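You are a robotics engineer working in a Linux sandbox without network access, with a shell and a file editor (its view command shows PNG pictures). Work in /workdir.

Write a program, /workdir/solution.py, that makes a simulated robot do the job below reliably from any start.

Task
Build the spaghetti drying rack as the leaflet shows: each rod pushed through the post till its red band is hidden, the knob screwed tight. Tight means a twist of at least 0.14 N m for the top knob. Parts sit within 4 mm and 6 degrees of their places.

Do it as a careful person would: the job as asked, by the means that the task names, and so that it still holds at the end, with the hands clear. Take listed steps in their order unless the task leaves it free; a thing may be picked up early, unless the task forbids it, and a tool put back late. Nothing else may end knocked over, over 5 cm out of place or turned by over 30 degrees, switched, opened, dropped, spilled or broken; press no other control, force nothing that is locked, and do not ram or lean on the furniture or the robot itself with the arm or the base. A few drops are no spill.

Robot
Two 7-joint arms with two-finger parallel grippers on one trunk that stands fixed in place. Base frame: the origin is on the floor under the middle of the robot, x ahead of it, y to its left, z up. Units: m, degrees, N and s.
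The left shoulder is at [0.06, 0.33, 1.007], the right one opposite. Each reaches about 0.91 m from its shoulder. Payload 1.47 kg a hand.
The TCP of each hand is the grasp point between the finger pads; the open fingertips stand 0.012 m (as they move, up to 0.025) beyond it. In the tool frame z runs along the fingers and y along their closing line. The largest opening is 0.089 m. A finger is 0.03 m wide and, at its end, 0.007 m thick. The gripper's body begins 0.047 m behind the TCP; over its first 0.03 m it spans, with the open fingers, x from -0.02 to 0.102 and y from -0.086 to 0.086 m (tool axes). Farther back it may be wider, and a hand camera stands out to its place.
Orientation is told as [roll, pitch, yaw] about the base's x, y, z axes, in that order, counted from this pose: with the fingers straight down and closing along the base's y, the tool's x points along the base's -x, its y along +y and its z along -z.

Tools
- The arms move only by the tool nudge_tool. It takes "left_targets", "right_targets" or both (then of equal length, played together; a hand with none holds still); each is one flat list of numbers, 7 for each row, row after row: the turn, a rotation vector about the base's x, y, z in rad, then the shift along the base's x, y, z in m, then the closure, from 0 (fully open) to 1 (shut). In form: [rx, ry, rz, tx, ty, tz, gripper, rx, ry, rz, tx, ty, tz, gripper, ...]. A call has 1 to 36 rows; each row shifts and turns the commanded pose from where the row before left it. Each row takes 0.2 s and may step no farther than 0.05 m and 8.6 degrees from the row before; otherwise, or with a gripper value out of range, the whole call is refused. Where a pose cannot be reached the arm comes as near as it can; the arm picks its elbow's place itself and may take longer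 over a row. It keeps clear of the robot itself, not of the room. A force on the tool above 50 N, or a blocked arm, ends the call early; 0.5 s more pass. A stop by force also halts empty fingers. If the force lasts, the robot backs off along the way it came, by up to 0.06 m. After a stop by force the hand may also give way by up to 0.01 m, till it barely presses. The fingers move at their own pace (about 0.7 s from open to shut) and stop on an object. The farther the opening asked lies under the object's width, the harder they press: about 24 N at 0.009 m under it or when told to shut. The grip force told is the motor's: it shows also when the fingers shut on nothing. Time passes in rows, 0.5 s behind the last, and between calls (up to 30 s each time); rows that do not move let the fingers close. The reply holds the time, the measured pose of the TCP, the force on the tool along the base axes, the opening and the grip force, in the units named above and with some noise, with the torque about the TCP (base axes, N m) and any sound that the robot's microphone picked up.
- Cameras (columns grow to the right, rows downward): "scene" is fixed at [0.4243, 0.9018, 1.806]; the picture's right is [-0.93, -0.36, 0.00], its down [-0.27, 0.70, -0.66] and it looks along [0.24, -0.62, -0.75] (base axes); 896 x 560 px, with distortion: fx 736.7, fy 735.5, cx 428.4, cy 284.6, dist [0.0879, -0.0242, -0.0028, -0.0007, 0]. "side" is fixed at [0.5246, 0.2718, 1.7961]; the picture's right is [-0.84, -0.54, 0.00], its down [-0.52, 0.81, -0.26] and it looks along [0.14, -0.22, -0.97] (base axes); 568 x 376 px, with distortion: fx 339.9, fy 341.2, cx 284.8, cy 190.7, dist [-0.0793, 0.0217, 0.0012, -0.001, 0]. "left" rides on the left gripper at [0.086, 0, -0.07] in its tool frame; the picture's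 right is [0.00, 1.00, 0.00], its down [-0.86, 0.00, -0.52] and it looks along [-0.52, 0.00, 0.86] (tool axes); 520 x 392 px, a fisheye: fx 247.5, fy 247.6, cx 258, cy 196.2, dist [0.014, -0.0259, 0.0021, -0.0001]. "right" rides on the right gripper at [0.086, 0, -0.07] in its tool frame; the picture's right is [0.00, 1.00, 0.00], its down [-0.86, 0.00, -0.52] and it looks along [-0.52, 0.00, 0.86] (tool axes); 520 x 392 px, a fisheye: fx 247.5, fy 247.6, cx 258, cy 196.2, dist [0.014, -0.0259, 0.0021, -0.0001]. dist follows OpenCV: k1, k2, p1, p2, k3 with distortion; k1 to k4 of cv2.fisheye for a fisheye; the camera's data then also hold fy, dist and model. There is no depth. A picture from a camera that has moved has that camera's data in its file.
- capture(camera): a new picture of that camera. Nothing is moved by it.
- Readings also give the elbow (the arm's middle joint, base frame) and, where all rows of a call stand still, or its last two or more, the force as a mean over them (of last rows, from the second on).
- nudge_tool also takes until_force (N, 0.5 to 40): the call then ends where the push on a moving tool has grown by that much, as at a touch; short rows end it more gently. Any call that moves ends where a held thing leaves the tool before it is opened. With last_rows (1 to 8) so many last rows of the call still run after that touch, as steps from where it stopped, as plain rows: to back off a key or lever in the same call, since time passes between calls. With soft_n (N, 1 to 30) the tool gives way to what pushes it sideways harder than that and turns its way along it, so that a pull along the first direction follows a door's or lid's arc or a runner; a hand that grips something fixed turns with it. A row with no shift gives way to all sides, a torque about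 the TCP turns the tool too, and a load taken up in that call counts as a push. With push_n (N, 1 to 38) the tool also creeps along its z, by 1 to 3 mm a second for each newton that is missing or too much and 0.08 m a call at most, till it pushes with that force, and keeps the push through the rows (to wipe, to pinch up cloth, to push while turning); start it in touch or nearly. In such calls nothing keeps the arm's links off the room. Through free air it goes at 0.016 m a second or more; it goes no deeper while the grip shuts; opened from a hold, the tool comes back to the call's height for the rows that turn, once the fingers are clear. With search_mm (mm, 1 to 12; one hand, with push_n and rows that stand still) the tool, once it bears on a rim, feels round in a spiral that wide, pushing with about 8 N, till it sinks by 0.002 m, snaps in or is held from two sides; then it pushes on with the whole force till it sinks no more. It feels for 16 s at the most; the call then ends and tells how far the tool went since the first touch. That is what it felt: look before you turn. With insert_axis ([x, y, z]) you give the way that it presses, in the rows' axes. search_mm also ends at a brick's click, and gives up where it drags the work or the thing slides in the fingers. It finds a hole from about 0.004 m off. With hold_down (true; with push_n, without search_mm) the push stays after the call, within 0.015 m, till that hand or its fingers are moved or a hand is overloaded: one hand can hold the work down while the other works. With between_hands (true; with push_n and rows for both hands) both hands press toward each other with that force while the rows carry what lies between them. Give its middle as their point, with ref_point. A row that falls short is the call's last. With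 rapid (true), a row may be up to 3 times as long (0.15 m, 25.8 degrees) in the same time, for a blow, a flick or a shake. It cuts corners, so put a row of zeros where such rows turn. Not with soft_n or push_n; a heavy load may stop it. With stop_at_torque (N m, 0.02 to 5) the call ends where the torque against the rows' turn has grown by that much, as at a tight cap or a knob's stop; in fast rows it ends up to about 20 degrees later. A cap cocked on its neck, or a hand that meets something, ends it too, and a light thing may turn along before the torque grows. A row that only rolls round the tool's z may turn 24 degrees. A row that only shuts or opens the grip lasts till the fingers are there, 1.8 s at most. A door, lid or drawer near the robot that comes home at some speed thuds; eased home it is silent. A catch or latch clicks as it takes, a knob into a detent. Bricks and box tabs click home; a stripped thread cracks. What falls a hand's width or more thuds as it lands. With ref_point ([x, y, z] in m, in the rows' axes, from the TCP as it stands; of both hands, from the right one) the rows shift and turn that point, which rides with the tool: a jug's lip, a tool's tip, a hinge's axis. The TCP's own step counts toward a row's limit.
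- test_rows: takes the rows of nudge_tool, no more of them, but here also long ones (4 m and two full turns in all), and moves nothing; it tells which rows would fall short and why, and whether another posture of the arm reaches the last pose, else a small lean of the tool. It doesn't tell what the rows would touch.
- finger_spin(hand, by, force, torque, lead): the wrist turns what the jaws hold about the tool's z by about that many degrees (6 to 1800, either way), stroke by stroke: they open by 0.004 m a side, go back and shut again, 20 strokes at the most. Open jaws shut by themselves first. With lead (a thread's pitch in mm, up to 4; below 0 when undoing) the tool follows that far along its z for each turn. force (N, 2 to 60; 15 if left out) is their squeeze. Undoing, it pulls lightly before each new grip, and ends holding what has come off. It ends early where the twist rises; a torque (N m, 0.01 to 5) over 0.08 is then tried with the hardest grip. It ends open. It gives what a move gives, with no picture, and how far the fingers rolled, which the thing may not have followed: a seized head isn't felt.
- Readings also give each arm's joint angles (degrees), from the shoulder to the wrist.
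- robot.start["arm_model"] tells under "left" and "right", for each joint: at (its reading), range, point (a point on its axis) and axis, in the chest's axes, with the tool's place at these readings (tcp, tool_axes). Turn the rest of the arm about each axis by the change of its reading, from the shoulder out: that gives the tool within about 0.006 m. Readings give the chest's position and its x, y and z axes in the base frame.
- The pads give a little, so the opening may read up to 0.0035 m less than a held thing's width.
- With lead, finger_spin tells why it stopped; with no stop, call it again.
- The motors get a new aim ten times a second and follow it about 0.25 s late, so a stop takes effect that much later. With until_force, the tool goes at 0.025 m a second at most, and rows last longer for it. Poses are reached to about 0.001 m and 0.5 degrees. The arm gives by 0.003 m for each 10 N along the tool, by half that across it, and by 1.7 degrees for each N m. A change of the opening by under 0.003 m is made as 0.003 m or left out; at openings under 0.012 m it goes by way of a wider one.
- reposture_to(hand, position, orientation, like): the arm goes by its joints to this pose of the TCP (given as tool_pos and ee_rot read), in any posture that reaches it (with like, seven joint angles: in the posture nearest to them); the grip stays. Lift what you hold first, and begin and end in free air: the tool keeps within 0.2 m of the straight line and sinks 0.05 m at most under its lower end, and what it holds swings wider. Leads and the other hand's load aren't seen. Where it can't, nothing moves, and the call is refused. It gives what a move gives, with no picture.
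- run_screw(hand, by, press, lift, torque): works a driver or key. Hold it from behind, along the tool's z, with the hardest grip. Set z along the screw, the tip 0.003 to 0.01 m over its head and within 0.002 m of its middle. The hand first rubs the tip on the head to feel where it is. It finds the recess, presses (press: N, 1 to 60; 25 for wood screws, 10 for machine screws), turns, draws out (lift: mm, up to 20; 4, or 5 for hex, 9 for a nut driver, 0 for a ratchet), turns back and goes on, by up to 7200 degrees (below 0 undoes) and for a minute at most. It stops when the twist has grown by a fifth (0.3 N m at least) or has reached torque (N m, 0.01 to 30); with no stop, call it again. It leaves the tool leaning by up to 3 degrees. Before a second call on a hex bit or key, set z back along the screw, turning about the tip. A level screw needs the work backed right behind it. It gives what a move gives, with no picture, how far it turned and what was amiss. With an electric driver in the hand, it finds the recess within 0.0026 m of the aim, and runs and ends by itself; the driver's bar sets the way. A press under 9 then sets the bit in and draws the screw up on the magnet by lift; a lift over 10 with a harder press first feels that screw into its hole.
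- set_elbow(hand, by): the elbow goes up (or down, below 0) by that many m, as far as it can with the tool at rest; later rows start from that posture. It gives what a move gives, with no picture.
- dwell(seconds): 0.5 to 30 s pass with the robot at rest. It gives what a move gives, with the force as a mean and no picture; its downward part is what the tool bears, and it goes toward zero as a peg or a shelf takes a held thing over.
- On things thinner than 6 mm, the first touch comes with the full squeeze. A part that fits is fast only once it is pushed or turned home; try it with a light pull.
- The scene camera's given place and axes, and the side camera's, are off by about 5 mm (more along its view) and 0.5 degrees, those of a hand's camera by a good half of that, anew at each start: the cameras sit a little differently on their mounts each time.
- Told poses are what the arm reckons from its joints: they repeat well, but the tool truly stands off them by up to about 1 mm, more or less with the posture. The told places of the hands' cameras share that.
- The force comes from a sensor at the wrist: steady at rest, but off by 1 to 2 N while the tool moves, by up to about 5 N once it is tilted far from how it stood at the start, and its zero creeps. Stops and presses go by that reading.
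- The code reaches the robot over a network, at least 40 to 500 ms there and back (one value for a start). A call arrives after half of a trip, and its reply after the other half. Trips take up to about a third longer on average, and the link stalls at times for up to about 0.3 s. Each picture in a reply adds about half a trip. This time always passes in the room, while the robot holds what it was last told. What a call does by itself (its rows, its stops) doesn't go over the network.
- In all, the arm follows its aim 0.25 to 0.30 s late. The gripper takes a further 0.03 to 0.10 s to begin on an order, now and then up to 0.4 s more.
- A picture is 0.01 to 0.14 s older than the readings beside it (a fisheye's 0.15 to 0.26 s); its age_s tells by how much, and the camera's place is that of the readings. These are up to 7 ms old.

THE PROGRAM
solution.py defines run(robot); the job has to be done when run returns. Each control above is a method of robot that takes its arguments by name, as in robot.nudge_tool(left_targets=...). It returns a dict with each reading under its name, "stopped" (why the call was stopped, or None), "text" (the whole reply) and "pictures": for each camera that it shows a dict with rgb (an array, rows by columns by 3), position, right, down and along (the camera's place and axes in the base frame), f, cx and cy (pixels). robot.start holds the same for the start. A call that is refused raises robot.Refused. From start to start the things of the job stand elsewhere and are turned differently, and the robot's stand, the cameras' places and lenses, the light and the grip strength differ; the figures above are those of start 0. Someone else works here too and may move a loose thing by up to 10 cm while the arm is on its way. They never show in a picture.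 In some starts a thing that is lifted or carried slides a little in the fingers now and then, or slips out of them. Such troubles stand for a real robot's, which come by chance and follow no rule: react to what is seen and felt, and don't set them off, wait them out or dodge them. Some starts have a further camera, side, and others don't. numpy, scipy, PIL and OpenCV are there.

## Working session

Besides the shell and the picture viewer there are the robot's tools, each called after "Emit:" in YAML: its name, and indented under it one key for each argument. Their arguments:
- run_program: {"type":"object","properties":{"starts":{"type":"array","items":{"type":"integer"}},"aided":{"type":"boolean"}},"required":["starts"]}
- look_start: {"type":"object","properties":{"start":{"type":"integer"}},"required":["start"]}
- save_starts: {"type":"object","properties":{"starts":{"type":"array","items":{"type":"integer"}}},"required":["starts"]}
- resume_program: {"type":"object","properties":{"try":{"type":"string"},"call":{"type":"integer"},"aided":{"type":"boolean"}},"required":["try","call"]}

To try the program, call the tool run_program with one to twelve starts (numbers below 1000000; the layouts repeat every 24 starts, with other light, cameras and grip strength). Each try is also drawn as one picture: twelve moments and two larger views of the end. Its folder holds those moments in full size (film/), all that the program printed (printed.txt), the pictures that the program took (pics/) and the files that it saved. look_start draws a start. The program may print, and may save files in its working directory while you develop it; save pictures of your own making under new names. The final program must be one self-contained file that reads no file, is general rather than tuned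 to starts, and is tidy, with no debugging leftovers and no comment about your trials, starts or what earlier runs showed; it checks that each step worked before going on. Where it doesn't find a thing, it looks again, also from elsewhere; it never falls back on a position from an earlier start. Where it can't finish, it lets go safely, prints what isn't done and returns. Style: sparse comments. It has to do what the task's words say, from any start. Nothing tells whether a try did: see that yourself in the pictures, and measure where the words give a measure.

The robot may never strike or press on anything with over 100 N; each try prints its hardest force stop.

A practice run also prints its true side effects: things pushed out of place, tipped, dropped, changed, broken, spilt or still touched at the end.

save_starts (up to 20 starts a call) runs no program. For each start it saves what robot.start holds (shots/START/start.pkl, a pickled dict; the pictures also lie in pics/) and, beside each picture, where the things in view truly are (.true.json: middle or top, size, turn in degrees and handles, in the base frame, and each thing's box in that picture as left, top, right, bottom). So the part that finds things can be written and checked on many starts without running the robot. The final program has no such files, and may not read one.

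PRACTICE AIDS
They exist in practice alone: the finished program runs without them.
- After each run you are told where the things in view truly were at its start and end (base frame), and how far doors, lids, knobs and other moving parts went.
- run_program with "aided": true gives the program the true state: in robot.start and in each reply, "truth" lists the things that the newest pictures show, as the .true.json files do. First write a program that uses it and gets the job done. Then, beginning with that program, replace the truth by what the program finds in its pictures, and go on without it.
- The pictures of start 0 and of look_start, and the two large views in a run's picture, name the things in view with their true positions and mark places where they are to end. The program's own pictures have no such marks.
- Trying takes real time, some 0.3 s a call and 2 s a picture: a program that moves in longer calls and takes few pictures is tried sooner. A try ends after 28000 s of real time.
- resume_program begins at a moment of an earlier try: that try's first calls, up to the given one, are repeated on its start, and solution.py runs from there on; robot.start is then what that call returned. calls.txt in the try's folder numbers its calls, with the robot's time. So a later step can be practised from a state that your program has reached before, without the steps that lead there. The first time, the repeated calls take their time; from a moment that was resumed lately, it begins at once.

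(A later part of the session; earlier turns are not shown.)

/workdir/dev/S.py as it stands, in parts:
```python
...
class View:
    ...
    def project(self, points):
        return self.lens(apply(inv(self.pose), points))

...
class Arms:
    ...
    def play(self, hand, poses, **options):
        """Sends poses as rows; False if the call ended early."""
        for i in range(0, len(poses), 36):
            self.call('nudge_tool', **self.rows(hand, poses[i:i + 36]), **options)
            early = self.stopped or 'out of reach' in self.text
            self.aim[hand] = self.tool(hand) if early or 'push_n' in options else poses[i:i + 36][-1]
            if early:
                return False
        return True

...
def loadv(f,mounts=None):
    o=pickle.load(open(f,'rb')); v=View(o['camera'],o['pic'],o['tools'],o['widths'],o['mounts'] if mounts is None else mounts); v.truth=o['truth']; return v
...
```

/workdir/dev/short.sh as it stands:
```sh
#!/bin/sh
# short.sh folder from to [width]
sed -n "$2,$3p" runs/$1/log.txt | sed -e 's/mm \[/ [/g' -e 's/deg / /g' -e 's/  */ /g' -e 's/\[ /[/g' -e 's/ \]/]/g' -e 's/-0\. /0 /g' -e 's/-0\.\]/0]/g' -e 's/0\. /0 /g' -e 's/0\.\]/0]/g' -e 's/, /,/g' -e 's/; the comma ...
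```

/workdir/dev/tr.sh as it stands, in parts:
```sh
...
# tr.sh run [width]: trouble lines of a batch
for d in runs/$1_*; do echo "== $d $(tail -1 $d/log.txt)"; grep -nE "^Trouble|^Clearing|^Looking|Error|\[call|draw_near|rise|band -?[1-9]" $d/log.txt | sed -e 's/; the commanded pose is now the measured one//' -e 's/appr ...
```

Emit:
run_program:
  starts: [132,133,134,135,136,137,138,139,140,141,142,143]
  aided: true

```text
start 132: the program ran to its end; ended at 2294 s after 1414 calls; force stops 0; side effects: none; picture: runs/030_start132/film.png
truly, at the start (base frame, m): lower foot middle [0.733, 0.045, 0.754], turned -96.0 degrees; upper foot middle [0.727, 0.271, 0.762], turned 2.0 degrees; rack post middle [0.692, 0.366, 0.766], turned -88.0 degrees; drying rod middle [0.631, -0.163, 0.766], turned 12.0 degrees; drying rod middle [0.637, -0.192, 0.766], turned 12.0 degrees; drying rod middle [0.643, -0.22, 0.766], turned 12.0 degrees; drying rod middle [0.649, -0.248, 0.766], turned 12.0 degrees; drying rod middle [0.656, -0.278, 0.766], turned 12.0 degrees; drying rod middle [0.662, -0.305, 0.766], turned 12.0 degrees; drying rod middle [0.668, -0.333, 0.766], turned 12.0 degrees; drying rod middle [0.675, -0.363, 0.766], turned 12.0 degrees; drying rod middle [0.681, -0.39, 0.766], turned 12.0 degrees; top knob middle [0.536, 0.219, 0.766], turned -78.0 degrees; rod board middle [0.656, -0.277, 0.753], turned -78.0 degrees
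truly, at the end (base frame, m): lower foot middle [0.594, 0.053, 0.754], turned -174.0 degrees; upper foot middle [0.594, 0.053, 0.754], turned 96.0 degrees; rack post middle [0.594, 0.053, 0.903], turned 7.0 degrees; drying rod middle [0.594, 0.053, 0.866], turned -75.0 degrees; drying rod middle [0.594, 0.054, 0.887], turned -55.0 degrees; drying rod middle [0.594, 0.053, 0.908], turned -34.0 degrees; drying rod middle [0.594, 0.053, 0.929], turned -15.0 degrees; drying rod middle [0.594, 0.053, 0.95], turned 5.0 degrees; drying rod middle [0.594, 0.053, 0.971], turned 25.0 degrees; drying rod middle [0.595, 0.054, 0.992], turned 45.0 degrees; drying rod middle [0.594, 0.053, 1.013], turned 65.0 degrees; drying rod middle [0.594, 0.051, 1.034], turned 85.0 degrees; top knob middle [0.594, 0.053, 1.072], turned -78.0 degrees; rod board middle [0.653, -0.274, 0.753], turned -78.0 degrees; post board middle [0.693, 0.315, 0.751], turned -88.0 degrees
The rack is built and the knob is tight.

start 133: the program ran to its end; ended at 1277 s after 759 calls; force stops 0; side effects: none; picture: runs/030_start133/film.png
truly, at the start (base frame, m): lower foot middle [0.732, 0.181, 0.754], turned -94.0 degrees; upper foot middle [0.788, 0.399, 0.762], turned 16.0 degrees; rack post middle [0.701, 0.521, 0.766], turned -90.0 degrees; drying rod middle [0.718, -0.002, 0.766], turned 3.0 degrees; drying rod middle [0.719, -0.031, 0.766], turned 3.0 degrees; drying rod middle [0.721, -0.06, 0.766], turned 3.0 degrees; drying rod middle [0.722, -0.089, 0.766], turned 3.0 degrees; drying rod middle [0.724, -0.119, 0.766], turned 3.0 degrees; drying rod middle [0.725, -0.146, 0.766], turned 3.0 degrees; drying rod middle [0.727, -0.175, 0.766], turned 3.0 degrees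; drying rod middle [0.728, -0.206, 0.766], turned 3.0 degrees; drying rod middle [0.73, -0.233, 0.766], turned 3.0 degrees; top knob middle [0.54, 0.41, 0.766], turned -80.0 degrees; tumbler middle [0.416, -0.664, 0.674], turned 180.0 degrees
truly, at the end (base frame, m): lower foot middle [0.616, 0.195, 0.754], turned 2.0 degrees; upper foot middle [0.616, 0.195, 0.754], turned 92.0 degrees; rack post middle [0.616, 0.195, 0.903], turned 3.0 degrees; drying rod middle [0.616, 0.195, 0.866], turned -77.0 degrees; drying rod middle [0.616, 0.194, 0.887], turned -56.0 degrees; drying rod middle [0.616, 0.195, 0.908], turned -36.0 degrees; drying rod middle [0.615, 0.195, 0.929], turned -16.0 degrees; drying rod middle [0.616, 0.195, 0.95], turned 4.0 degrees; drying rod middle [0.617, 0.195, 0.971], turned 24.0 degrees; drying rod middle [0.616, 0.195, 0.992], turned 43.0 degrees; drying rod middle [0.616, 0.194, 1.013], turned 62.0 degrees; drying rod middle [0.616, 0.194, 1.034], turned 82.0 degrees; top knob middle [0.616, 0.195, 1.072], turned -111.0 degrees; post board middle [0.7, 0.469, 0.751], turned -90.0 degrees; rod board middle [0.723, -0.118, 0.753], turned -87.0 degrees
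The rack is built and the knob is tight.

start 134: the program ran to its end; ended at 1196 s after 683 calls; force stops 0; side effects: none; picture: runs/030_start134/film.png
truly, at the start (base frame, m): lower foot middle [0.713, 0.05, 0.754], turned -101.0 degrees; upper foot middle [0.722, 0.273, 0.762], turned 1.0 degrees; rack post middle [0.688, 0.368, 0.766], turned -89.0 degrees; drying rod middle [0.686, -0.176, 0.766], turned -5.0 degrees; drying rod middle [0.683, -0.205, 0.766], turned -5.0 degrees; drying rod middle [0.681, -0.234, 0.766], turned -5.0 degrees; drying rod middle [0.678, -0.263, 0.766], turned -5.0 degrees; drying rod middle [0.675, -0.293, 0.766], turned -5.0 degrees; drying rod middle [0.673, -0.32, 0.766], turned -5.0 degrees; drying rod middle [0.671, -0.349, 0.766], turned -5.0 degrees; drying rod middle [0.668, -0.379, 0.766], turned -5.0 degrees; drying rod middle [0.666, -0.407, 0.766], turned -5.0 degrees; top knob middle [0.523, 0.254, 0.766], turned -136.0 degrees; tumbler middle [0.416, -0.814, 0.674], turned 180.0 degrees
truly, at the end (base frame, m): lower foot middle [0.589, 0.052, 0.754], turned 1.0 degrees; upper foot middle [0.589, 0.052, 0.754], turned 91.0 degrees; rack post middle [0.589, 0.052, 0.903], turned 2.0 degrees; drying rod middle [0.589, 0.052, 0.866], turned -77.0 degrees; drying rod middle [0.589, 0.051, 0.887], turned -57.0 degrees; drying rod middle [0.59, 0.051, 0.908], turned -37.0 degrees; drying rod middle [0.59, 0.051, 0.929], turned -17.0 degrees; drying rod middle [0.589, 0.052, 0.95], turned 2.0 degrees; drying rod middle [0.59, 0.052, 0.971], turned 21.0 degrees; drying rod middle [0.589, 0.052, 0.992], turned 41.0 degrees; drying rod middle [0.589, 0.051, 1.013], turned 62.0 degrees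; drying rod middle [0.589, 0.053, 1.034], turned 82.0 degrees; top knob middle [0.589, 0.052, 1.072], turned -133.0 degrees; rod board middle [0.675, -0.289, 0.753], turned -96.0 degrees; post board middle [0.689, 0.317, 0.751], turned -89.0 degrees
truly, parts that move: brown carton back bottom flap turns from 90 (shut) to 0 (open) degrees: 0 at the start, 0 to 0 on the way, 0 at the end
The rack is built and the knob is tight.

start 135: the program ran to its end; ended at 1268 s after 755 calls; force stops 0; side effects: none; picture: runs/030_start135/film.png
truly, at the start (base frame, m): lower foot middle [0.729, 0.141, 0.754], turned -94.0 degrees; upper foot middle [0.776, 0.336, 0.762], turned -176.0 degrees; rack post middle [0.691, 0.463, 0.766], turned -91.0 degrees; drying rod middle [0.731, -0.04, 0.766], turned 3.0 degrees; drying rod middle [0.732, -0.069, 0.766], turned 3.0 degrees; drying rod middle [0.734, -0.098, 0.766], turned 3.0 degrees; drying rod middle [0.735, -0.127, 0.766], turned 3.0 degrees; drying rod middle [0.737, -0.157, 0.766], turned 3.0 degrees; drying rod middle [0.738, -0.185, 0.766], turned 3.0 degrees; drying rod middle [0.74, -0.214, 0.766], turned 3.0 degrees; drying rod middle [0.741, -0.244, 0.766], turned 3.0 degrees; drying rod middle [0.743, -0.272, 0.766], turned 3.0 degrees; top knob middle [0.554, 0.322, 0.766], turned 46.0 degrees; rod board middle [0.737, -0.156, 0.753], turned -87.0 degrees; post board middle [0.69, 0.412, 0.751], turned -91.0 degrees
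truly, at the end (base frame, m): lower foot middle [0.6, 0.142, 0.754], turned 3.0 degrees; upper foot middle [0.6, 0.142, 0.754], turned -87.0 degrees; rack post middle [0.6, 0.142, 0.903], turned 4.0 degrees; drying rod middle [0.6, 0.142, 0.866], turned -77.0 degrees; drying rod middle [0.6, 0.142, 0.887], turned -58.0 degrees; drying rod middle [0.6, 0.142, 0.908], turned -37.0 degrees; drying rod middle [0.6, 0.142, 0.929], turned -17.0 degrees; drying rod middle [0.6, 0.142, 0.95], turned 3.0 degrees; drying rod middle [0.601, 0.142, 0.971], turned 23.0 degrees; drying rod middle [0.599, 0.141, 0.992], turned 42.0 degrees; drying rod middle [0.6, 0.142, 1.013], turned 62.0 degrees; drying rod middle [0.6, 0.143, 1.034], turned 84.0 degrees; top knob middle [0.6, 0.142, 1.072], turned 48.0 degrees; post board middle [0.69, 0.412, 0.751], turned -91.0 degrees; rod board middle [0.736, -0.157, 0.753], turned -87.0 degrees
truly, parts that move: brown carton back bottom flap turns from 90 (shut) to 0 (open) degrees: 0 at the start, 0 to 0 on the way, 0 at the end
The rack is built and the knob is tight.

start 136: the program ran to its end; ended at 1948 s after 1223 calls; force stops 0; side effects: none; picture: runs/030_start136/film.png
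truly, at the start (base frame, m): lower foot middle [0.74, 0.105, 0.754], turned -62.0 degrees; upper foot middle [0.723, 0.327, 0.762], turned 1.0 degrees; rack post middle [0.69, 0.423, 0.766], turned -89.0 degrees; drying rod middle [0.687, -0.097, 0.766], turned -2.0 degrees; drying rod middle [0.686, -0.126, 0.766], turned -2.0 degrees; drying rod middle [0.685, -0.155, 0.766], turned -2.0 degrees; drying rod middle [0.684, -0.184, 0.766], turned -2.0 degrees; drying rod middle [0.683, -0.214, 0.766], turned -2.0 degrees; drying rod middle [0.682, -0.242, 0.766], turned -2.0 degrees; drying rod middle [0.68, -0.271, 0.766], turned -2.0 degrees; drying rod middle [0.679, -0.301, 0.766], turned -2.0 degrees; drying rod middle [0.678, -0.329, 0.766], turned -2.0 degrees; top knob middle [0.551, 0.287, 0.766], turned 139.0 degrees; post board middle [0.69, 0.372, 0.751], turned -89.0 degrees
truly, at the end (base frame, m): lower foot middle [0.605, 0.112, 0.754], turned -178.0 degrees; upper foot middle [0.605, 0.112, 0.754], turned 92.0 degrees; rack post middle [0.605, 0.112, 0.903], turned 2.0 degrees; drying rod middle [0.605, 0.113, 0.866], turned -79.0 degrees; drying rod middle [0.605, 0.112, 0.887], turned -57.0 degrees; drying rod middle [0.606, 0.112, 0.908], turned -39.0 degrees; drying rod middle [0.607, 0.112, 0.929], turned -18.0 degrees; drying rod middle [0.604, 0.112, 0.95], turned 4.0 degrees; drying rod middle [0.604, 0.112, 0.971], turned 22.0 degrees; drying rod middle [0.605, 0.112, 0.992], turned 41.0 degrees; drying rod middle [0.605, 0.112, 1.013], turned 62.0 degrees; drying rod middle [0.605, 0.112, 1.034], turned 82.0 degrees; top knob middle [0.605, 0.112, 1.072], turned 140.0 degrees; post board middle [0.69, 0.372, 0.751], turned -89.0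 degrees; rod board middle [0.682, -0.211, 0.753], turned -93.0 degrees
truly, parts that move: brown carton left bottom flap turns from 90 (shut) to 0 (open) degrees: 0 at the start, 0 to 0 on the way, 0 at the end; brown carton back bottom flap turns from 90 (shut) to 0 (open) degrees: 0 at the start, 0 to 0 on the way, 0 at the end
The rack is built and the knob is tight.

start 137: the program ran to its end; ended at 1628 s after 780 calls; force stops 0; side effects: none; picture: runs/030_start137/film.png
truly, at the start (base frame, m): lower foot middle [0.715, 0.098, 0.754], turned -79.0 degrees; upper foot middle [0.717, 0.326, 0.762], turned -5.0 degrees; rack post middle [0.694, 0.425, 0.766], turned -95.0 degrees; drying rod middle [0.738, -0.114, 0.766], turned -5.0 degrees; drying rod middle [0.736, -0.143, 0.766], turned -5.0 degrees; drying rod middle [0.733, -0.172, 0.766], turned -5.0 degrees; drying rod middle [0.731, -0.201, 0.766], turned -5.0 degrees; drying rod middle [0.728, -0.231, 0.766], turned -5.0 degrees; drying rod middle [0.726, -0.259, 0.766], turned -5.0 degrees; drying rod middle [0.723, -0.287, 0.766], turned -5.0 degrees; drying rod middle [0.721, -0.318, 0.766], turned -5.0 degrees; drying rod middle [0.718, -0.345, 0.766], turned -5.0 degrees; top knob middle [0.522, 0.231, 0.758], turned 113.0 degrees; tumbler middle [0.416, -0.764, 0.674], turned -180.0 degrees; bread roll middle [0.586, -0.749, 0.658]
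truly, at the end (base frame, m): lower foot middle [0.615, 0.127, 0.754], turned -174.0 degrees; upper foot middle [0.615, 0.127, 0.754], turned 96.0 degrees; rack post middle [0.615, 0.127, 0.903], turned 7.0 degrees; drying rod middle [0.615, 0.127, 0.866], turned -74.0 degrees; drying rod middle [0.616, 0.126, 0.887], turned -54.0 degrees; drying rod middle [0.615, 0.127, 0.908], turned -34.0 degrees; drying rod middle [0.615, 0.127, 0.929], turned -13.0 degrees; drying rod middle [0.615, 0.127, 0.95], turned 6.0 degrees; drying rod middle [0.616, 0.127, 0.971], turned 26.0 degrees; drying rod middle [0.616, 0.127, 0.992], turned 46.0 degrees; drying rod middle [0.615, 0.127, 1.013], turned 66.0 degrees; drying rod middle [0.615, 0.128, 1.034], turned 86.0 degrees; top knob middle [0.615, 0.127, 1.072], turned 70.0 degrees; post board middle [0.688, 0.37, 0.751], turned -93.0 degrees; rod board middle [0.728, -0.228, 0.753], turned -96.0 degrees
The rack is built and the knob is tight.

start 138: the program ran to its end; ended at 1453 s after 790 calls; force stops 0; side effects: none; picture: runs/030_start138/film.png
truly, at the start (base frame, m): lower foot middle [0.719, 0.084, 0.754], turned -106.0 degrees; upper foot middle [0.732, 0.325, 0.762], turned 0.0 degrees; rack post middle [0.701, 0.421, 0.766], turned -90.0 degrees; drying rod middle [0.7, -0.123, 0.766], turned 3.0 degrees; drying rod middle [0.702, -0.152, 0.766], turned 3.0 degrees; drying rod middle [0.704, -0.181, 0.766], turned 3.0 degrees; drying rod middle [0.705, -0.21, 0.766], turned 3.0 degrees; drying rod middle [0.707, -0.24, 0.766], turned 3.0 degrees; drying rod middle [0.709, -0.268, 0.766], turned 3.0 degrees; drying rod middle [0.711, -0.297, 0.766], turned 3.0 degrees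; drying rod middle [0.712, -0.327, 0.766], turned 3.0 degrees; drying rod middle [0.714, -0.355, 0.766], turned 3.0 degrees; top knob middle [0.821, 0.224, 0.757], turned 150.0 degrees; tumbler middle [0.416, -0.764, 0.674], turned 180.0 degrees
truly, at the end (base frame, m): lower foot middle [0.591, 0.13, 0.754], turned 3.0 degrees; upper foot middle [0.591, 0.13, 0.754], turned 93.0 degrees; rack post middle [0.591, 0.13, 0.903], turned 5.0 degrees; drying rod middle [0.591, 0.13, 0.866], turned -75.0 degrees; drying rod middle [0.592, 0.129, 0.887], turned -55.0 degrees; drying rod middle [0.591, 0.13, 0.908], turned -34.0 degrees; drying rod middle [0.591, 0.13, 0.929], turned -14.0 degrees; drying rod middle [0.591, 0.13, 0.95], turned 5.0 degrees; drying rod middle [0.592, 0.13, 0.971], turned 25.0 degrees; drying rod middle [0.591, 0.13, 0.992], turned 46.0 degrees; drying rod middle [0.591, 0.13, 1.013], turned 65.0 degrees; drying rod middle [0.591, 0.13, 1.034], turned 84.0 degrees; top knob middle [0.591, 0.13, 1.072], turned -90.0 degrees; post board middle [0.7, 0.37, 0.751], turned -90.0 degrees; rod board middle [0.706, -0.238, 0.753], turned -87.0 degrees
The rack is built and the knob is tight.

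start 139: the program ran to its end; ended at 2111 s after 1263 calls; force stops 0; side effects: none; picture: runs/030_start139/film.png
truly, at the start (base frame, m): lower foot middle [0.767, 0.123, 0.754], turned -97.0 degrees; upper foot middle [0.782, 0.325, 0.762], turned 0.0 degrees; rack post middle [0.751, 0.421, 0.766], turned -90.0 degrees; drying rod middle [0.696, -0.097, 0.766], turned 3.0 degrees; drying rod middle [0.698, -0.126, 0.766], turned 3.0 degrees; drying rod middle [0.699, -0.155, 0.766], turned 3.0 degrees; drying rod middle [0.7, -0.184, 0.766], turned 3.0 degrees; drying rod middle [0.702, -0.215, 0.766], turned 3.0 degrees; drying rod middle [0.703, -0.242, 0.766], turned 3.0 degrees; drying rod middle [0.704, -0.271, 0.766], turned 3.0 degrees; drying rod middle [0.706, -0.302, 0.766], turned 3.0 degrees; drying rod middle [0.707, -0.329, 0.766], turned 3.0 degrees; top knob middle [0.605, 0.348, 0.766], turned 157.0 degrees; tumbler middle [0.466, -0.764, 0.674], turned 180.0 degrees; post board middle [0.75, 0.37, 0.751], turned -90.0 degrees; bread roll middle [0.636, -0.749, 0.658]
truly, at the end (base frame, m): lower foot middle [0.651, 0.168, 0.754], turned -1.0 degrees; upper foot middle [0.651, 0.168, 0.754], turned 89.0 degrees; rack post middle [0.651, 0.168, 0.903], turned 1.0 degrees; drying rod middle [0.651, 0.169, 0.866], turned -79.0 degrees; drying rod middle [0.651, 0.169, 0.887], turned -59.0 degrees; drying rod middle [0.651, 0.168, 0.908], turned -39.0 degrees; drying rod middle [0.651, 0.168, 0.929], turned -18.0 degrees; drying rod middle [0.65, 0.168, 0.95], turned 2.0 degrees; drying rod middle [0.65, 0.168, 0.971], turned 20.0 degrees; drying rod middle [0.651, 0.168, 0.992], turned 40.0 degrees; drying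 rod middle [0.651, 0.169, 1.013], turned 60.0 degrees; drying rod middle [0.651, 0.17, 1.034], turned 81.0 degrees; top knob middle [0.651, 0.168, 1.072], turned 155.0 degrees; rod board middle [0.7, -0.21, 0.753], turned -88.0 degrees; post board middle [0.756, 0.387, 0.751], turned -95.0 degrees
The rack is built and the knob is tight.

start 140: the program ran to its end; ended at 1783 s after 954 calls; force stops 0; side effects: none; picture: runs/030_start140/film.png
truly, at the start (base frame, m): lower foot middle [0.739, 0.092, 0.754], turned -88.0 degrees; upper foot middle [0.732, 0.325, 0.762], turned 0.0 degrees; rack post middle [0.701, 0.421, 0.766], turned -90.0 degrees; drying rod middle [0.669, -0.135, 0.766], turned 10.0 degrees; drying rod middle [0.674, -0.164, 0.766], turned 10.0 degrees; drying rod middle [0.679, -0.192, 0.766], turned 10.0 degrees; drying rod middle [0.684, -0.221, 0.766], turned 10.0 degrees; drying rod middle [0.69, -0.251, 0.766], turned 10.0 degrees; drying rod middle [0.694, -0.278, 0.766], turned 10.0 degrees; drying rod middle [0.7, -0.306, 0.766], turned 10.0 degrees; drying rod middle [0.705, -0.336, 0.766], turned 10.0 degrees; drying rod middle [0.71, -0.363, 0.766], turned 10.0 degrees; top knob middle [0.546, 0.208, 0.758], turned 14.0 degrees; tumbler middle [0.416, -0.764, 0.674], turned 180.0 degrees; post board middle [0.7, 0.37, 0.751], turned -90.0 degrees; bread roll middle [0.586, -0.749, 0.658]
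truly, at the end (base frame, m): lower foot middle [0.595, 0.111, 0.754], turned -178.0 degrees; upper foot middle [0.595, 0.111, 0.754], turned 92.0 degrees; rack post middle [0.595, 0.111, 0.903], turned 4.0 degrees; drying rod middle [0.595, 0.11, 0.866], turned -74.0 degrees; drying rod middle [0.595, 0.11, 0.887], turned -54.0 degrees; drying rod middle [0.595, 0.11, 0.908], turned -34.0 degrees; drying rod middle [0.595, 0.111, 0.929], turned -15.0 degrees; drying rod middle [0.595, 0.111, 0.95], turned 5.0 degrees; drying rod middle [0.596, 0.111, 0.971], turned 24.0 degrees; drying rod middle [0.596, 0.112, 0.992], turned 44.0 degrees; drying rod middle [0.595, 0.111, 1.013], turned 64.0 degrees; drying rod middle [0.595, 0.111, 1.034], turned 85.0 degrees; top knob middle [0.595, 0.111, 1.072], turned -78.0 degrees; rod board middle [0.688, -0.25, 0.753], turned -80.0 degrees; post board middle [0.7, 0.37, 0.751], turned -90.0 degrees
The rack is built and the knob is tight.

start 141: the program ran to its end; ended at 1170 s after 631 calls; force stops 0; side effects: none; picture: runs/030_start141/film.png
truly, at the start (base frame, m): lower foot middle [0.73, 0.128, 0.754], turned -86.0 degrees; upper foot middle [0.752, 0.373, 0.762], turned 177.0 degrees; rack post middle [0.698, 0.467, 0.766], turned -91.0 degrees; drying rod middle [0.703, -0.095, 0.766], turned -3.0 degrees; drying rod middle [0.702, -0.124, 0.766], turned -3.0 degrees; drying rod middle [0.701, -0.153, 0.766], turned -3.0 degrees; drying rod middle [0.699, -0.182, 0.766], turned -3.0 degrees; drying rod middle [0.698, -0.212, 0.766], turned -3.0 degrees; drying rod middle [0.697, -0.24, 0.766], turned -3.0 degrees; drying rod middle [0.695, -0.269, 0.766], turned -3.0 degrees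; drying rod middle [0.694, -0.299, 0.766], turned -3.0 degrees; drying rod middle [0.693, -0.326, 0.766], turned -3.0 degrees; top knob middle [0.556, 0.407, 0.766], turned -20.0 degrees; tumbler middle [0.416, -0.714, 0.674], turned 180.0 degrees; bread roll middle [0.586, -0.699, 0.658]; bread plate middle [0.586, -0.699, 0.638], turned 180.0 degrees
truly, at the end (base frame, m): lower foot middle [0.609, 0.151, 0.754], turned -178.0 degrees; upper foot middle [0.609, 0.151, 0.754], turned -89.0 degrees; rack post middle [0.609, 0.151, 0.903], turned 3.0 degrees; drying rod middle [0.609, 0.152, 0.866], turned -79.0 degrees; drying rod middle [0.608, 0.153, 0.887], turned -59.0 degrees; drying rod middle [0.609, 0.151, 0.908], turned -39.0 degrees; drying rod middle [0.608, 0.151, 0.929], turned -19.0 degrees; drying rod middle [0.609, 0.151, 0.95], turned 1.0 degrees; drying rod middle [0.609, 0.152, 0.971], turned 21.0 degrees; drying rod middle [0.609, 0.152, 0.992], turned 41.0 degrees; drying rod middle [0.609, 0.152, 1.013], turned 61.0 degrees; drying rod middle [0.609, 0.151, 1.034], turned 82.0 degrees; top knob middle [0.609, 0.151, 1.072], turned -18.0 degrees; rod board middle [0.697, -0.211, 0.753], turned -93.0 degrees; post board middle [0.697, 0.415, 0.751], turned -91.0 degrees
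The rack is built and the knob is tight.

start 142: the program ran to its end; ended at 1305 s after 713 calls; force stops 0; side effects: none; picture: runs/030_start142/film.png
truly, at the start (base frame, m): lower foot middle [0.715, 0.098, 0.754], turned -90.0 degrees; upper foot middle [0.732, 0.325, 0.762], turned 0.0 degrees; rack post middle [0.701, 0.421, 0.766], turned -90.0 degrees; drying rod middle [0.707, -0.115, 0.766], turned -18.0 degrees; drying rod middle [0.698, -0.143, 0.766], turned -18.0 degrees; drying rod middle [0.689, -0.17, 0.766], turned -18.0 degrees; drying rod middle [0.68, -0.198, 0.766], turned -18.0 degrees; drying rod middle [0.671, -0.227, 0.766], turned -18.0 degrees; drying rod middle [0.662, -0.253, 0.766], turned -18.0 degrees; drying rod middle [0.653, -0.28, 0.766], turned -18.0 degrees; drying rod middle [0.644, -0.309, 0.766], turned -18.0 degrees; drying rod middle [0.635, -0.336, 0.766], turned -18.0 degrees; top knob middle [0.555, 0.357, 0.766], turned 123.0 degrees; rod board middle [0.671, -0.226, 0.753], turned -108.0 degrees
truly, at the end (base frame, m): lower foot middle [0.579, 0.111, 0.754], turned 1.0 degrees; upper foot middle [0.579, 0.111, 0.754], turned 91.0 degrees; rack post middle [0.579, 0.111, 0.903], turned 2.0 degrees; drying rod middle [0.579, 0.111, 0.866], turned -78.0 degrees; drying rod middle [0.579, 0.111, 0.887], turned -57.0 degrees; drying rod middle [0.578, 0.111, 0.908], turned -38.0 degrees; drying rod middle [0.579, 0.11, 0.929], turned -17.0 degrees; drying rod middle [0.578, 0.11, 0.95], turned 3.0 degrees; drying rod middle [0.58, 0.111, 0.971], turned 23.0 degrees; drying rod middle [0.578, 0.11, 0.992], turned 42.0 degrees; drying rod middle [0.579, 0.111, 1.013], turned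 60.0 degrees; drying rod middle [0.579, 0.11, 1.034], turned 82.0 degrees; top knob middle [0.579, 0.111, 1.072], turned 124.0 degrees; rod board middle [0.671, -0.223, 0.753], turned -109.0 degrees; post board middle [0.7, 0.37, 0.751], turned -90.0 degrees
The rack is built and the knob is tight.

start 143: the program ran to its end; ended at 1166 s after 662 calls; force stops 0; side effects: none; picture: runs/030_start143/film.png
truly, at the start (base frame, m): lower foot middle [0.715, 0.121, 0.754], turned -111.0 degrees; upper foot middle [0.732, 0.325, 0.762], turned 0.0 degrees; rack post middle [0.701, 0.421, 0.766], turned -90.0 degrees; drying rod middle [0.669, -0.117, 0.766], turned 5.0 degrees; drying rod middle [0.671, -0.146, 0.766], turned 5.0 degrees; drying rod middle [0.673, -0.175, 0.766], turned 5.0 degrees; drying rod middle [0.676, -0.204, 0.766], turned 5.0 degrees; drying rod middle [0.678, -0.234, 0.766], turned 5.0 degrees; drying rod middle [0.681, -0.262, 0.766], turned 5.0 degrees; drying rod middle [0.683, -0.29, 0.766], turned 5.0 degrees; drying rod middle [0.686, -0.321, 0.766], turned 5.0 degrees; drying rod middle [0.688, -0.348, 0.766], turned 5.0 degrees; top knob middle [0.557, 0.325, 0.766], turned 180.0 degrees; rod board middle [0.678, -0.233, 0.753], turned -85.0 degrees; post board middle [0.7, 0.37, 0.751], turned -90.0 degrees
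truly, at the end (base frame, m): lower foot middle [0.592, 0.111, 0.754], turned 3.0 degrees; upper foot middle [0.592, 0.111, 0.754], turned 92.0 degrees; rack post middle [0.592, 0.111, 0.903], turned 4.0 degrees; drying rod middle [0.592, 0.11, 0.866], turned -78.0 degrees; drying rod middle [0.592, 0.11, 0.887], turned -57.0 degrees; drying rod middle [0.593, 0.11, 0.908], turned -37.0 degrees; drying rod middle [0.592, 0.11, 0.929], turned -17.0 degrees; drying rod middle [0.593, 0.111, 0.95], turned 3.0 degrees; drying rod middle [0.592, 0.111, 0.971], turned 24.0 degrees; drying rod middle [0.592, 0.111, 0.992], turned 43.0 degrees; drying rod middle [0.592, 0.112, 1.013], turned 65.0 degrees; drying rod middle [0.592, 0.109, 1.034], turned 83.0 degrees; top knob middle [0.592, 0.111, 1.072], turned -177.0 degrees; rod board middle [0.678, -0.233, 0.753], turned -85.0 degrees; post board middle [0.7, 0.37, 0.751], turned -90.0 degrees
The rack is built and the knob is tight.
```

```bash
cd /workdir; for d in runs/030_*; do echo "== $d"; grep -nE "^Trouble|^Clearing|^Looking|Error|\[call|draw_near|bring|centre |took|band -?[1-9]" $d/log.txt | grep -v finger_spin | sed -e 's/; the commanded pose is now the measured one//' -e 's/approached as far as the arm can//' -e 's/(1 is at the shoulder)//' -e 's/nudge_tool //' | cut -c1-150 | head -16; done
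```

```text
== runs/030_start132
4:  [call 9 t28.3]  ['left hand out of reach, : row 1 (row 1: the arm is stretched; short by 0.005 m and 0.0 degrees)'] [-169, -72, 118, 26, -108, -89
452:Trouble with the knob: the knob does not go on its stud.
646:Trouble with the knob: the knob does not go on its stud.
648:  [call 1085 t1842.7]  ['left hand out of reach, : row 1 (row 1: the arm is stretched; short by 0.005 m and 0.0 degrees)'] [33, 44, -22, 25, 16, 1
707:  centre 9
== runs/030_start133
252:Trouble with the knob: the knob is not where it was.
== runs/030_start134
11:Trouble with the lower foot: the lower foot is not where it was.
== runs/030_start135
340:  centre 7
== runs/030_start136
69:Trouble with the post: the post does not go in.
111:Trouble with the post: the post does not go in.
363:  centre 1
368:  centre 2
373:  centre 3
378:  centre 4
383:  centre 9
395:  centre 1
400:  centre 2
405:  centre 3
410:  centre 6
415:  centre 7
420:  centre 8
425:  centre 9
438:  centre 6
450:Trouble with centring the rods up to rod 9: a rod stays off centre.
== runs/030_start137
30:  [call 84 t251.8] stopped in row 19 (left hand): the held thing left the tool 
31:Trouble with the lower foot: the left hand did not arrive (stopped in row 19 (left hand): the held thing left the tool).
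233:  [call 478 t1078.2] stopped in row 5 (right hand): the held thing left the tool 
234:Trouble with rod 8: the right hand did not arrive (stopped in row 5 (right hand): the held thing left the tool).
278:  [call 559 t1259.6]  ['right hand out of reach, : row 1 (row 1: the arm is stretched; short by 0.005 m and 1.0 degrees)'] [9, 63, 33, 24, -157, -
279:Trouble with rod 9: the right hand did not arrive (out of reach).
== runs/030_start138
11:Trouble with the lower foot: the knob is not where it was.
== runs/030_start139
9:  draw_near lower foot [0.767 0.123 0.754]
13:Trouble with the lower foot: the lower foot lay out of reach.
79:  [call 169 t351.0] stopped in row 5 (right hand): the held thing left the tool 
80:Trouble with rod 2: the right hand did not arrive (stopped in row 5 (right hand): the held thing left the tool).
84:  band 114
234:  [call 458 t875.0]  ['right hand out of reach, : row 15 (row 15: the arm is stretched; short by 0.005 m and 0.0 degrees)'] [-164, -66, 142, 26, -
236:  [call 459 t876.2]  ['right hand out of reach, : row 3 (row 3: the arm is stretched; short by 0.005 m and 0.0 degrees)'] [-163, -65, 143, 28, -89
242:  [call 467 t890.8]  ['right hand out of reach, : row 18 (row 18: the arm is stretched; short by 0.006 m and 0.0 degrees)'] [-162, -66, 142, 27, -
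244:  [call 468 t891.8]  ['right hand out of reach, : row 2 (row 2: the arm is stretched; short by 0.005 m and 0.0 degrees)'] [-162, -66, 142, 28, -87
248:  [call 470 t893.5]  ['right hand out of reach, : row 2 (row 2: the arm is stretched; short by 0.005 m and 0.0 degrees)'] [-162, -66, 142, 28, -87
250:  [call 471 t894.6]  ['right hand out of reach, : row 2 (row 2: the arm is stretched; short by 0.005 m and 0.0 degrees)'] [-160, -64, 144, 31, -89
252:  [call 473 t896.9]  ['right hand out of reach, : row 2 (row 2: the arm is stretched; short by 0.005 m and 0.0 degrees)'] [-161, -65, 143, 29, -89
254:  [call 475 t899.5]  ['right hand out of reach, : row 3 (row 3: the arm is stretched; short by 0.006 m and 0.0 degrees)'] [-162, -66, 144, 25, -89
256:  [call 478 t903.4]  ['right hand out of reach, : row 5 (row 5: the arm is stretched; short by 0.006 m and 0.0 degrees)'] [-163, -63, 144, 24, -89
257:Trouble with rod 8: the right hand did not arrive (out of reach).
271:  centre 8
== runs/030_start140
21:Trouble with the lower foot: the knob is not where it was.
40:  [call 106 t286.8] stopped in row 19 (left hand): the held thing left the tool 
41:Trouble with the lower foot: the left hand did not arrive (stopped in row 19 (left hand): the held thing left the tool).
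55:  [call 157 t395.6] stopped in row 7 (left hand): the held thing left the tool 
56:Trouble with the upper foot: the left hand did not arrive (stopped in row 7 (left hand): the held thing left the tool).
117:  [call 310 t683.5] stopped in row 5 (right hand): the held thing left the tool 
118:Trouble with rod 2: the right hand did not arrive (stopped in row 5 (right hand): the held thing left the tool).
133:  [call 351 t768.1] stopped in row 6 (right hand): the held thing left the tool 
134:Trouble with rod 2: the right hand did not arrive (stopped in row 6 (right hand): the held thing left the tool).
249:  [call 575 t1212.0] stopped in row 5 (right hand): the held thing left the tool 
250:Trouble with rod 7: the right hand did not arrive (stopped in row 5 (right hand): the held thing left the tool).
254:  band 67
== runs/030_start141
== runs/030_start142
4:  [call 9 t25.9]  ['left hand out of reach, : row 1 (row 1: the arm is stretched; short by 0.004 m and 1.0 degrees)'] [-163, -73, 104, 34, -97, -90,
280:  centre 8
285:  centre 9
297:  centre 7
== runs/030_start143
11:Trouble with the lower foot: the lower foot is not where it was.
290:  centre 9
```

```bash
cd /workdir; sh dev/short.sh 030_start132 1 8 150; grep -n "STEP the knob" runs/030_start132/log.txt; n=$(grep -n "STEP the knob" runs/030_start132/log.txt | head -1 | cut -d: -f1); sh dev/short.sh 030_start132 $n $((n+52)) 150
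```

```text
STEP finding the parts 0.0 call 0
 repose right True [88,-45,-51,118,-34,93,-135] [39,-49,-33,151,-41,34,23]
 repose left True [61,-25,-23,119,-9,84,-138] [38,-51,-37,151,-41,35,18]
 [call 9 nudge_tool t28.3] ['left hand out of reach,approached as far as the arm can: row 1 (row 1: the arm is stretched; short by 0.005 m and 0.0 deg
 repose left True [-155,8,154,75,-174,-70,168] [-40,-40,19,115,36,67,-35]
 repose right True [-140,42,158,117,-22,60,11] [-136,43,156,117,-25,62,13]
 knob_at 0.81 mid [0.536 0.22 0.766] axis [0.01 0.02 1.]
 knob_at 0.54 mid [0.634 -0.177 0.763] axis [-0.08 0.93 0.36]
264:STEP the knob 1037.7 call 515
461:STEP the knob 1444.2 call 799
656:STEP the knob 1924.9 call 1118
STEP the knob 1037.7 call 515
 knob_at 0.81 mid [0.532 0.438 0.757] axis [-0.04 0.02 1.]
 v147 refit knob 0.83 [-1.3 0 -0.3] [0 0 0] err [0,1,-1]
 v148 refit knob 0.74 [-0.2 0.2 -0.2] [0 0 0] err [0,1,-1]
 feel left 30 went 30.0 False F[0.6 0.5 0]
 v149 hold knob 0.79 moved [-1.2 -0.8 0.6] [-0.1 -1.7 0] err [-2,1,-2] w0.0336
 v151 hold knob 0.66 moved [1.4 -0.1 -1.7] [0 -0.1 0] err [-1,0,-1] w0.0336
 v151 rack 0.88 [-1.8 -0.1 0.1] [0 0 0] err [-1,1,-1]; 0.82 [-1.3 -0.6 -0.5] [0 0.3 0] err [-1,0,-2]; tilt 0.4
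 stud left [-1.5 -0.5 -20.3]
 stud right [0.5 -0.6 -20.3]
 v153 hold knob 0.65 moved [0.5 0 -0.2] [0 -0.9 0] err [0,1,-1] w0.0336
 v153 rack 0.89 [-0.4 -0.1 0.1] [0 0 0.1] err [-1,1,-1]; 0.81 [-0.2 -0.3 0] [-0.1 0.1 0.1] err [-1,0,-2]; tilt 0.5
 stud left [-0.9 0.1 -5.4]
 stud right [1.4 -0.1 -4.9]
 v155 hold knob 0.65 moved [0.4 -0.3 -0.5] [0.1 0.3 0] err [1,0,-1] w0.0336
 v155 rack 0.89 [0.1 0 0.1] [0 0 0] err [-1,1,-1]; 0.80 [0 0 0] [0 0 0] err [-1,0,-2]; tilt 0.5
 stud left [-2.5 -0.6 -5.8]
 stud right [0 -0.7 -5.5]
 v157 hold knob 0.65 moved [-0.2 0.4 0.2] [-0.1 0.3 0] err [1,1,-1] w0.0336
 v157 rack 0.90 [-0.1 0 0] [0 0 0] err [-1,1,-1]; 0.80 [0 0.1 0] [0 0 0] err [-1,0,-2]; tilt 0.5
 stud left [-2.4 0.3 -5.8]
 stud right [0 0.1 -5.4]
 feel left 14 went 5.3 True F[1.4 1.1 0.6]
 v159 hold knob 0.57 moved [0.2 -0.4 0.1] [0 0.5 0] err [0,1,-1] w0.0336
 v159 rack 0.88 [0 -0.1 0.1] [0 0 0] err [-1,1,0]; 0.77 [-0.1 -0.1 0] [0 0.1 0] err [-1,0,-2]; tilt 0.6
 stud left [-1.7 0.3 -0.3]
 stud right [0.3 0.6 -1.1]
 v161 hold knob 0.66 moved [-0.4 -0.2 0] [0.1 -0.7 0] err [0,1,-1] w0.0336
 v161 rack 0.92 [0 0.2 0] [0 0 0.1] err [-1,1,0]; 0.80 [-0.1 -0.4 -0.1] [-0.2 -0.1 0.1] err [-1,0,-2]; tilt 0.6
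 stud left [-1.9 0.6 -4.5]
 stud right [0.3 0.8 -4.4]
 v163 hold knob 0.68 moved [-0.1 0.2 0.1] [0.1 0.1 0] err [0,1,-1] w0.0336
 v163 rack 0.89 [0 0 0] [0 0 0] err [-1,1,0]; 0.80 [0.1 0.3 0.1] [0.1 0 0] err [-1,0,-2]; tilt 0.5
 stud left [-1.7 0.2 -4.]
 stud right [0.3 0.4 -4.3]
 feel left 13 went 4.1 True F[1.1 0.6 -0.2]
 v165 hold knob 0.62 moved [-0.1 0.2 0.2] [0 0.4 0] err [-1,1,-1] w0.0336
 v165 rack 0.90 [0 -0.1 0.1] [0 0 0] err [-1,1,0]; 0.79 [-0.1 -0.3 0] [0 0 0] err [-1,0,-2]; tilt 0.6
 stud left [-2.7 -0.1 -0.6]
 stud right [0 0.3 -1.1]
 v167 hold knob 0.64 moved [0.4 0 -0.4] [0 -0.5 0] err [1,1,-1] w0.0336
 v167 rack 0.89 [0 -0.1 0.1] [0 0 0] err [-1,1,0]; 0.80 [0.1 0.1 0] [0.1 0 0] err [-1,0,-2]; tilt 0.5
 stud left [-2.2 0 -4.3]
 stud right [0.1 -0.2 -4.3]
 v169 hold knob 0.68 moved [-0.1 0.2 0.2] [0.1 -0.5 0] err [0,1,-1] w0.0336
 v169 rack 0.90 [0 -0.1 0.1] [0 0 0] err [-1,1,0]; 0.79 [-0.1 -0.5 0] [-0.1 0 0] err [-1,0,-2]; tilt 0.6
 stud left [-2.7 0.4 -4.3]
 stud right [-0.5 0.9 -4.3]
 v171 hold knob 0.66 moved [0.1 -0.1 0] [0.1 0.6 0] err [0,1,-1] w0.0336
 v171 rack 0.90 [0 0.1 0] [0 0 0] err [-1,1,0]; 0.82 [0.1 0.6 0] [0.1 0 0] err [-1,0,-2]; tilt 0.5
 stud left [-3.2 0.2 -4.4]
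 stud right [-0.9 0.4 -4.3]
 feel left 13 went 4.1 True F[0.9 0.6 -0.1]
```

```bash
cd /workdir; sh dev/short.sh 030_start132 452 461 170;  sh dev/short.sh 030_start132 656 700 120 | grep -E "stud|feel|STEP"; cd dev; cat > y5.py <<'E'
from S import *
import sys
d=sys.argv[1]; ims=[]
for n in map(int,sys.argv[2:]):
    v=loadv(f'../runs/{d}/v{n:03d}.pkl'); p=[t for t in v.truth if t['name']=='rack post'][0]; k=[t for t in v.truth if t['name']=='top knob']
    top=np.array(p['centre'])+(0,0,.15); c=v.project(top[None])[0].astype(int); r=60 if v.camera=='left' else 36
    im=v.rgb[max(c[1]-r,0):c[1]+r,c[0]-r:c[0]+r,::-1]; ims.append(cv2.resize(im,(400,400),interpolation=cv2.INTER_CUBIC)); print(n,v.camera,p['centre'],k and (k[0]['centre'],k[0].get('tilt')))
cv2.imwrite('v/a.png',np.hstack(ims))
E
python3 y5.py 030_start132 156 157 159; grep -n "class Stub" -A16 ../src/b_shapes.py
```

```text
Trouble with the knob: the knob does not go on its stud.
 repose right True [-138,42,157,116,-23,61,12] [-134,43,155,116,-27,62,15]
 feel left 77 went 38.9 True F[1.2 0.6 0]
 feel left 60 went 60.4 False F[1. 0.9 -0.2]
 v238 rack 0.93 [2. 0.4 -0.3] [0 0 -0.1] err [1,1,0]; 0.83 [2.6 0.3 -0.1] [0.2 -0.4 -0.1] err [1,0,-2]; tilt 0.1
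 repose left True [107,13,-133,77,-147,-75,148] [33,-41,-21,117,-17,60,4]
 repose right True [-137,42,157,116,-24,61,13] [-133,43,155,116,-27,62,15]
 knob_at 0.86 mid [0.531 0.438 0.758] axis [-0.02 -0.01 1.]
 v241 survey [('fee',0.93,[1,1,0]),('pos',0.83,[1,0,-2]),('kno',0.86,[1,1,0])] rods 0
STEP the knob 1444.2 call 799
STEP the knob 1924.9 call 1118
 feel left 30 went 30.6 False F[1.7 1. -0.1]
 stud left [-1.8 0.8 -20.8]
 stud right [0.6 0.2 -20.3]
 stud left [-0.7 -0.3 -5.2]
 stud right [1.1 -0.6 -5.2]
 stud left [-2.5 -0.2 -5.8]
 stud right [-2.1 0.4 -5.6]
 stud left [-0.2 0.1 -5.3]
 stud right [-0.4 -0.1 -5.3]
 stud left [0.5 -0.1 -5.7]
 stud right [0.7 -0.1 -5.5]
 feel left 14 went 10.7 True F[1.8 1.2 0.6]
 stud left [0.4 -0.4 6.1]
 stud right [2.5 -0.1 5.3]
STEP tightening the knob 2018.8 call 1168
 feel right 28 went 28.5 False F[2.1 -1.5 -0.4]
 feel right 60 went 59.9 False F[1.8 -1.3 -0.3]
 stud right [0.8 -0.5 11.7]
STEP centring the rods up to rod 9 2206.3 call 1190
156 left [0.594, 0.053, 0.903] ([0.596, 0.053, 1.089], 1)
157 right [0.594, 0.053, 0.903] ([0.596, 0.053, 1.089], 1)
159 right [0.594, 0.053, 0.903] ([0.596, 0.052, 1.084], 1)
198:class Stub:
199-    """The end of a round part: origin on its end face, z out of that."""
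200-    solids = []
201-
202-    def __init__(self, radius, length, colour):
203-        self.radius, self.length, self.colour = radius, length, colour
204-
205-    def edges(self, eye):
206-        points, tangents, radial = circle(self.radius, 0, 48)
207-        sight = unit(eye - points)
208-        end, side = sight[:, 2], (sight * radial).sum(1)
209-        return np.vstack([flanks(self.radius, np.linspace(-self.length, -0.002, 16), eye, self.colour),
210-                          outline(points, tangents, radial + EZ, self.colour, (end * side < 0) & (abs(side) > 0.3)),
211-                          outline(points, tangents, radial, ANY, np.minimum(end, side) > 0.17)])
212-
213-
214-def moved(edges, pose):
```

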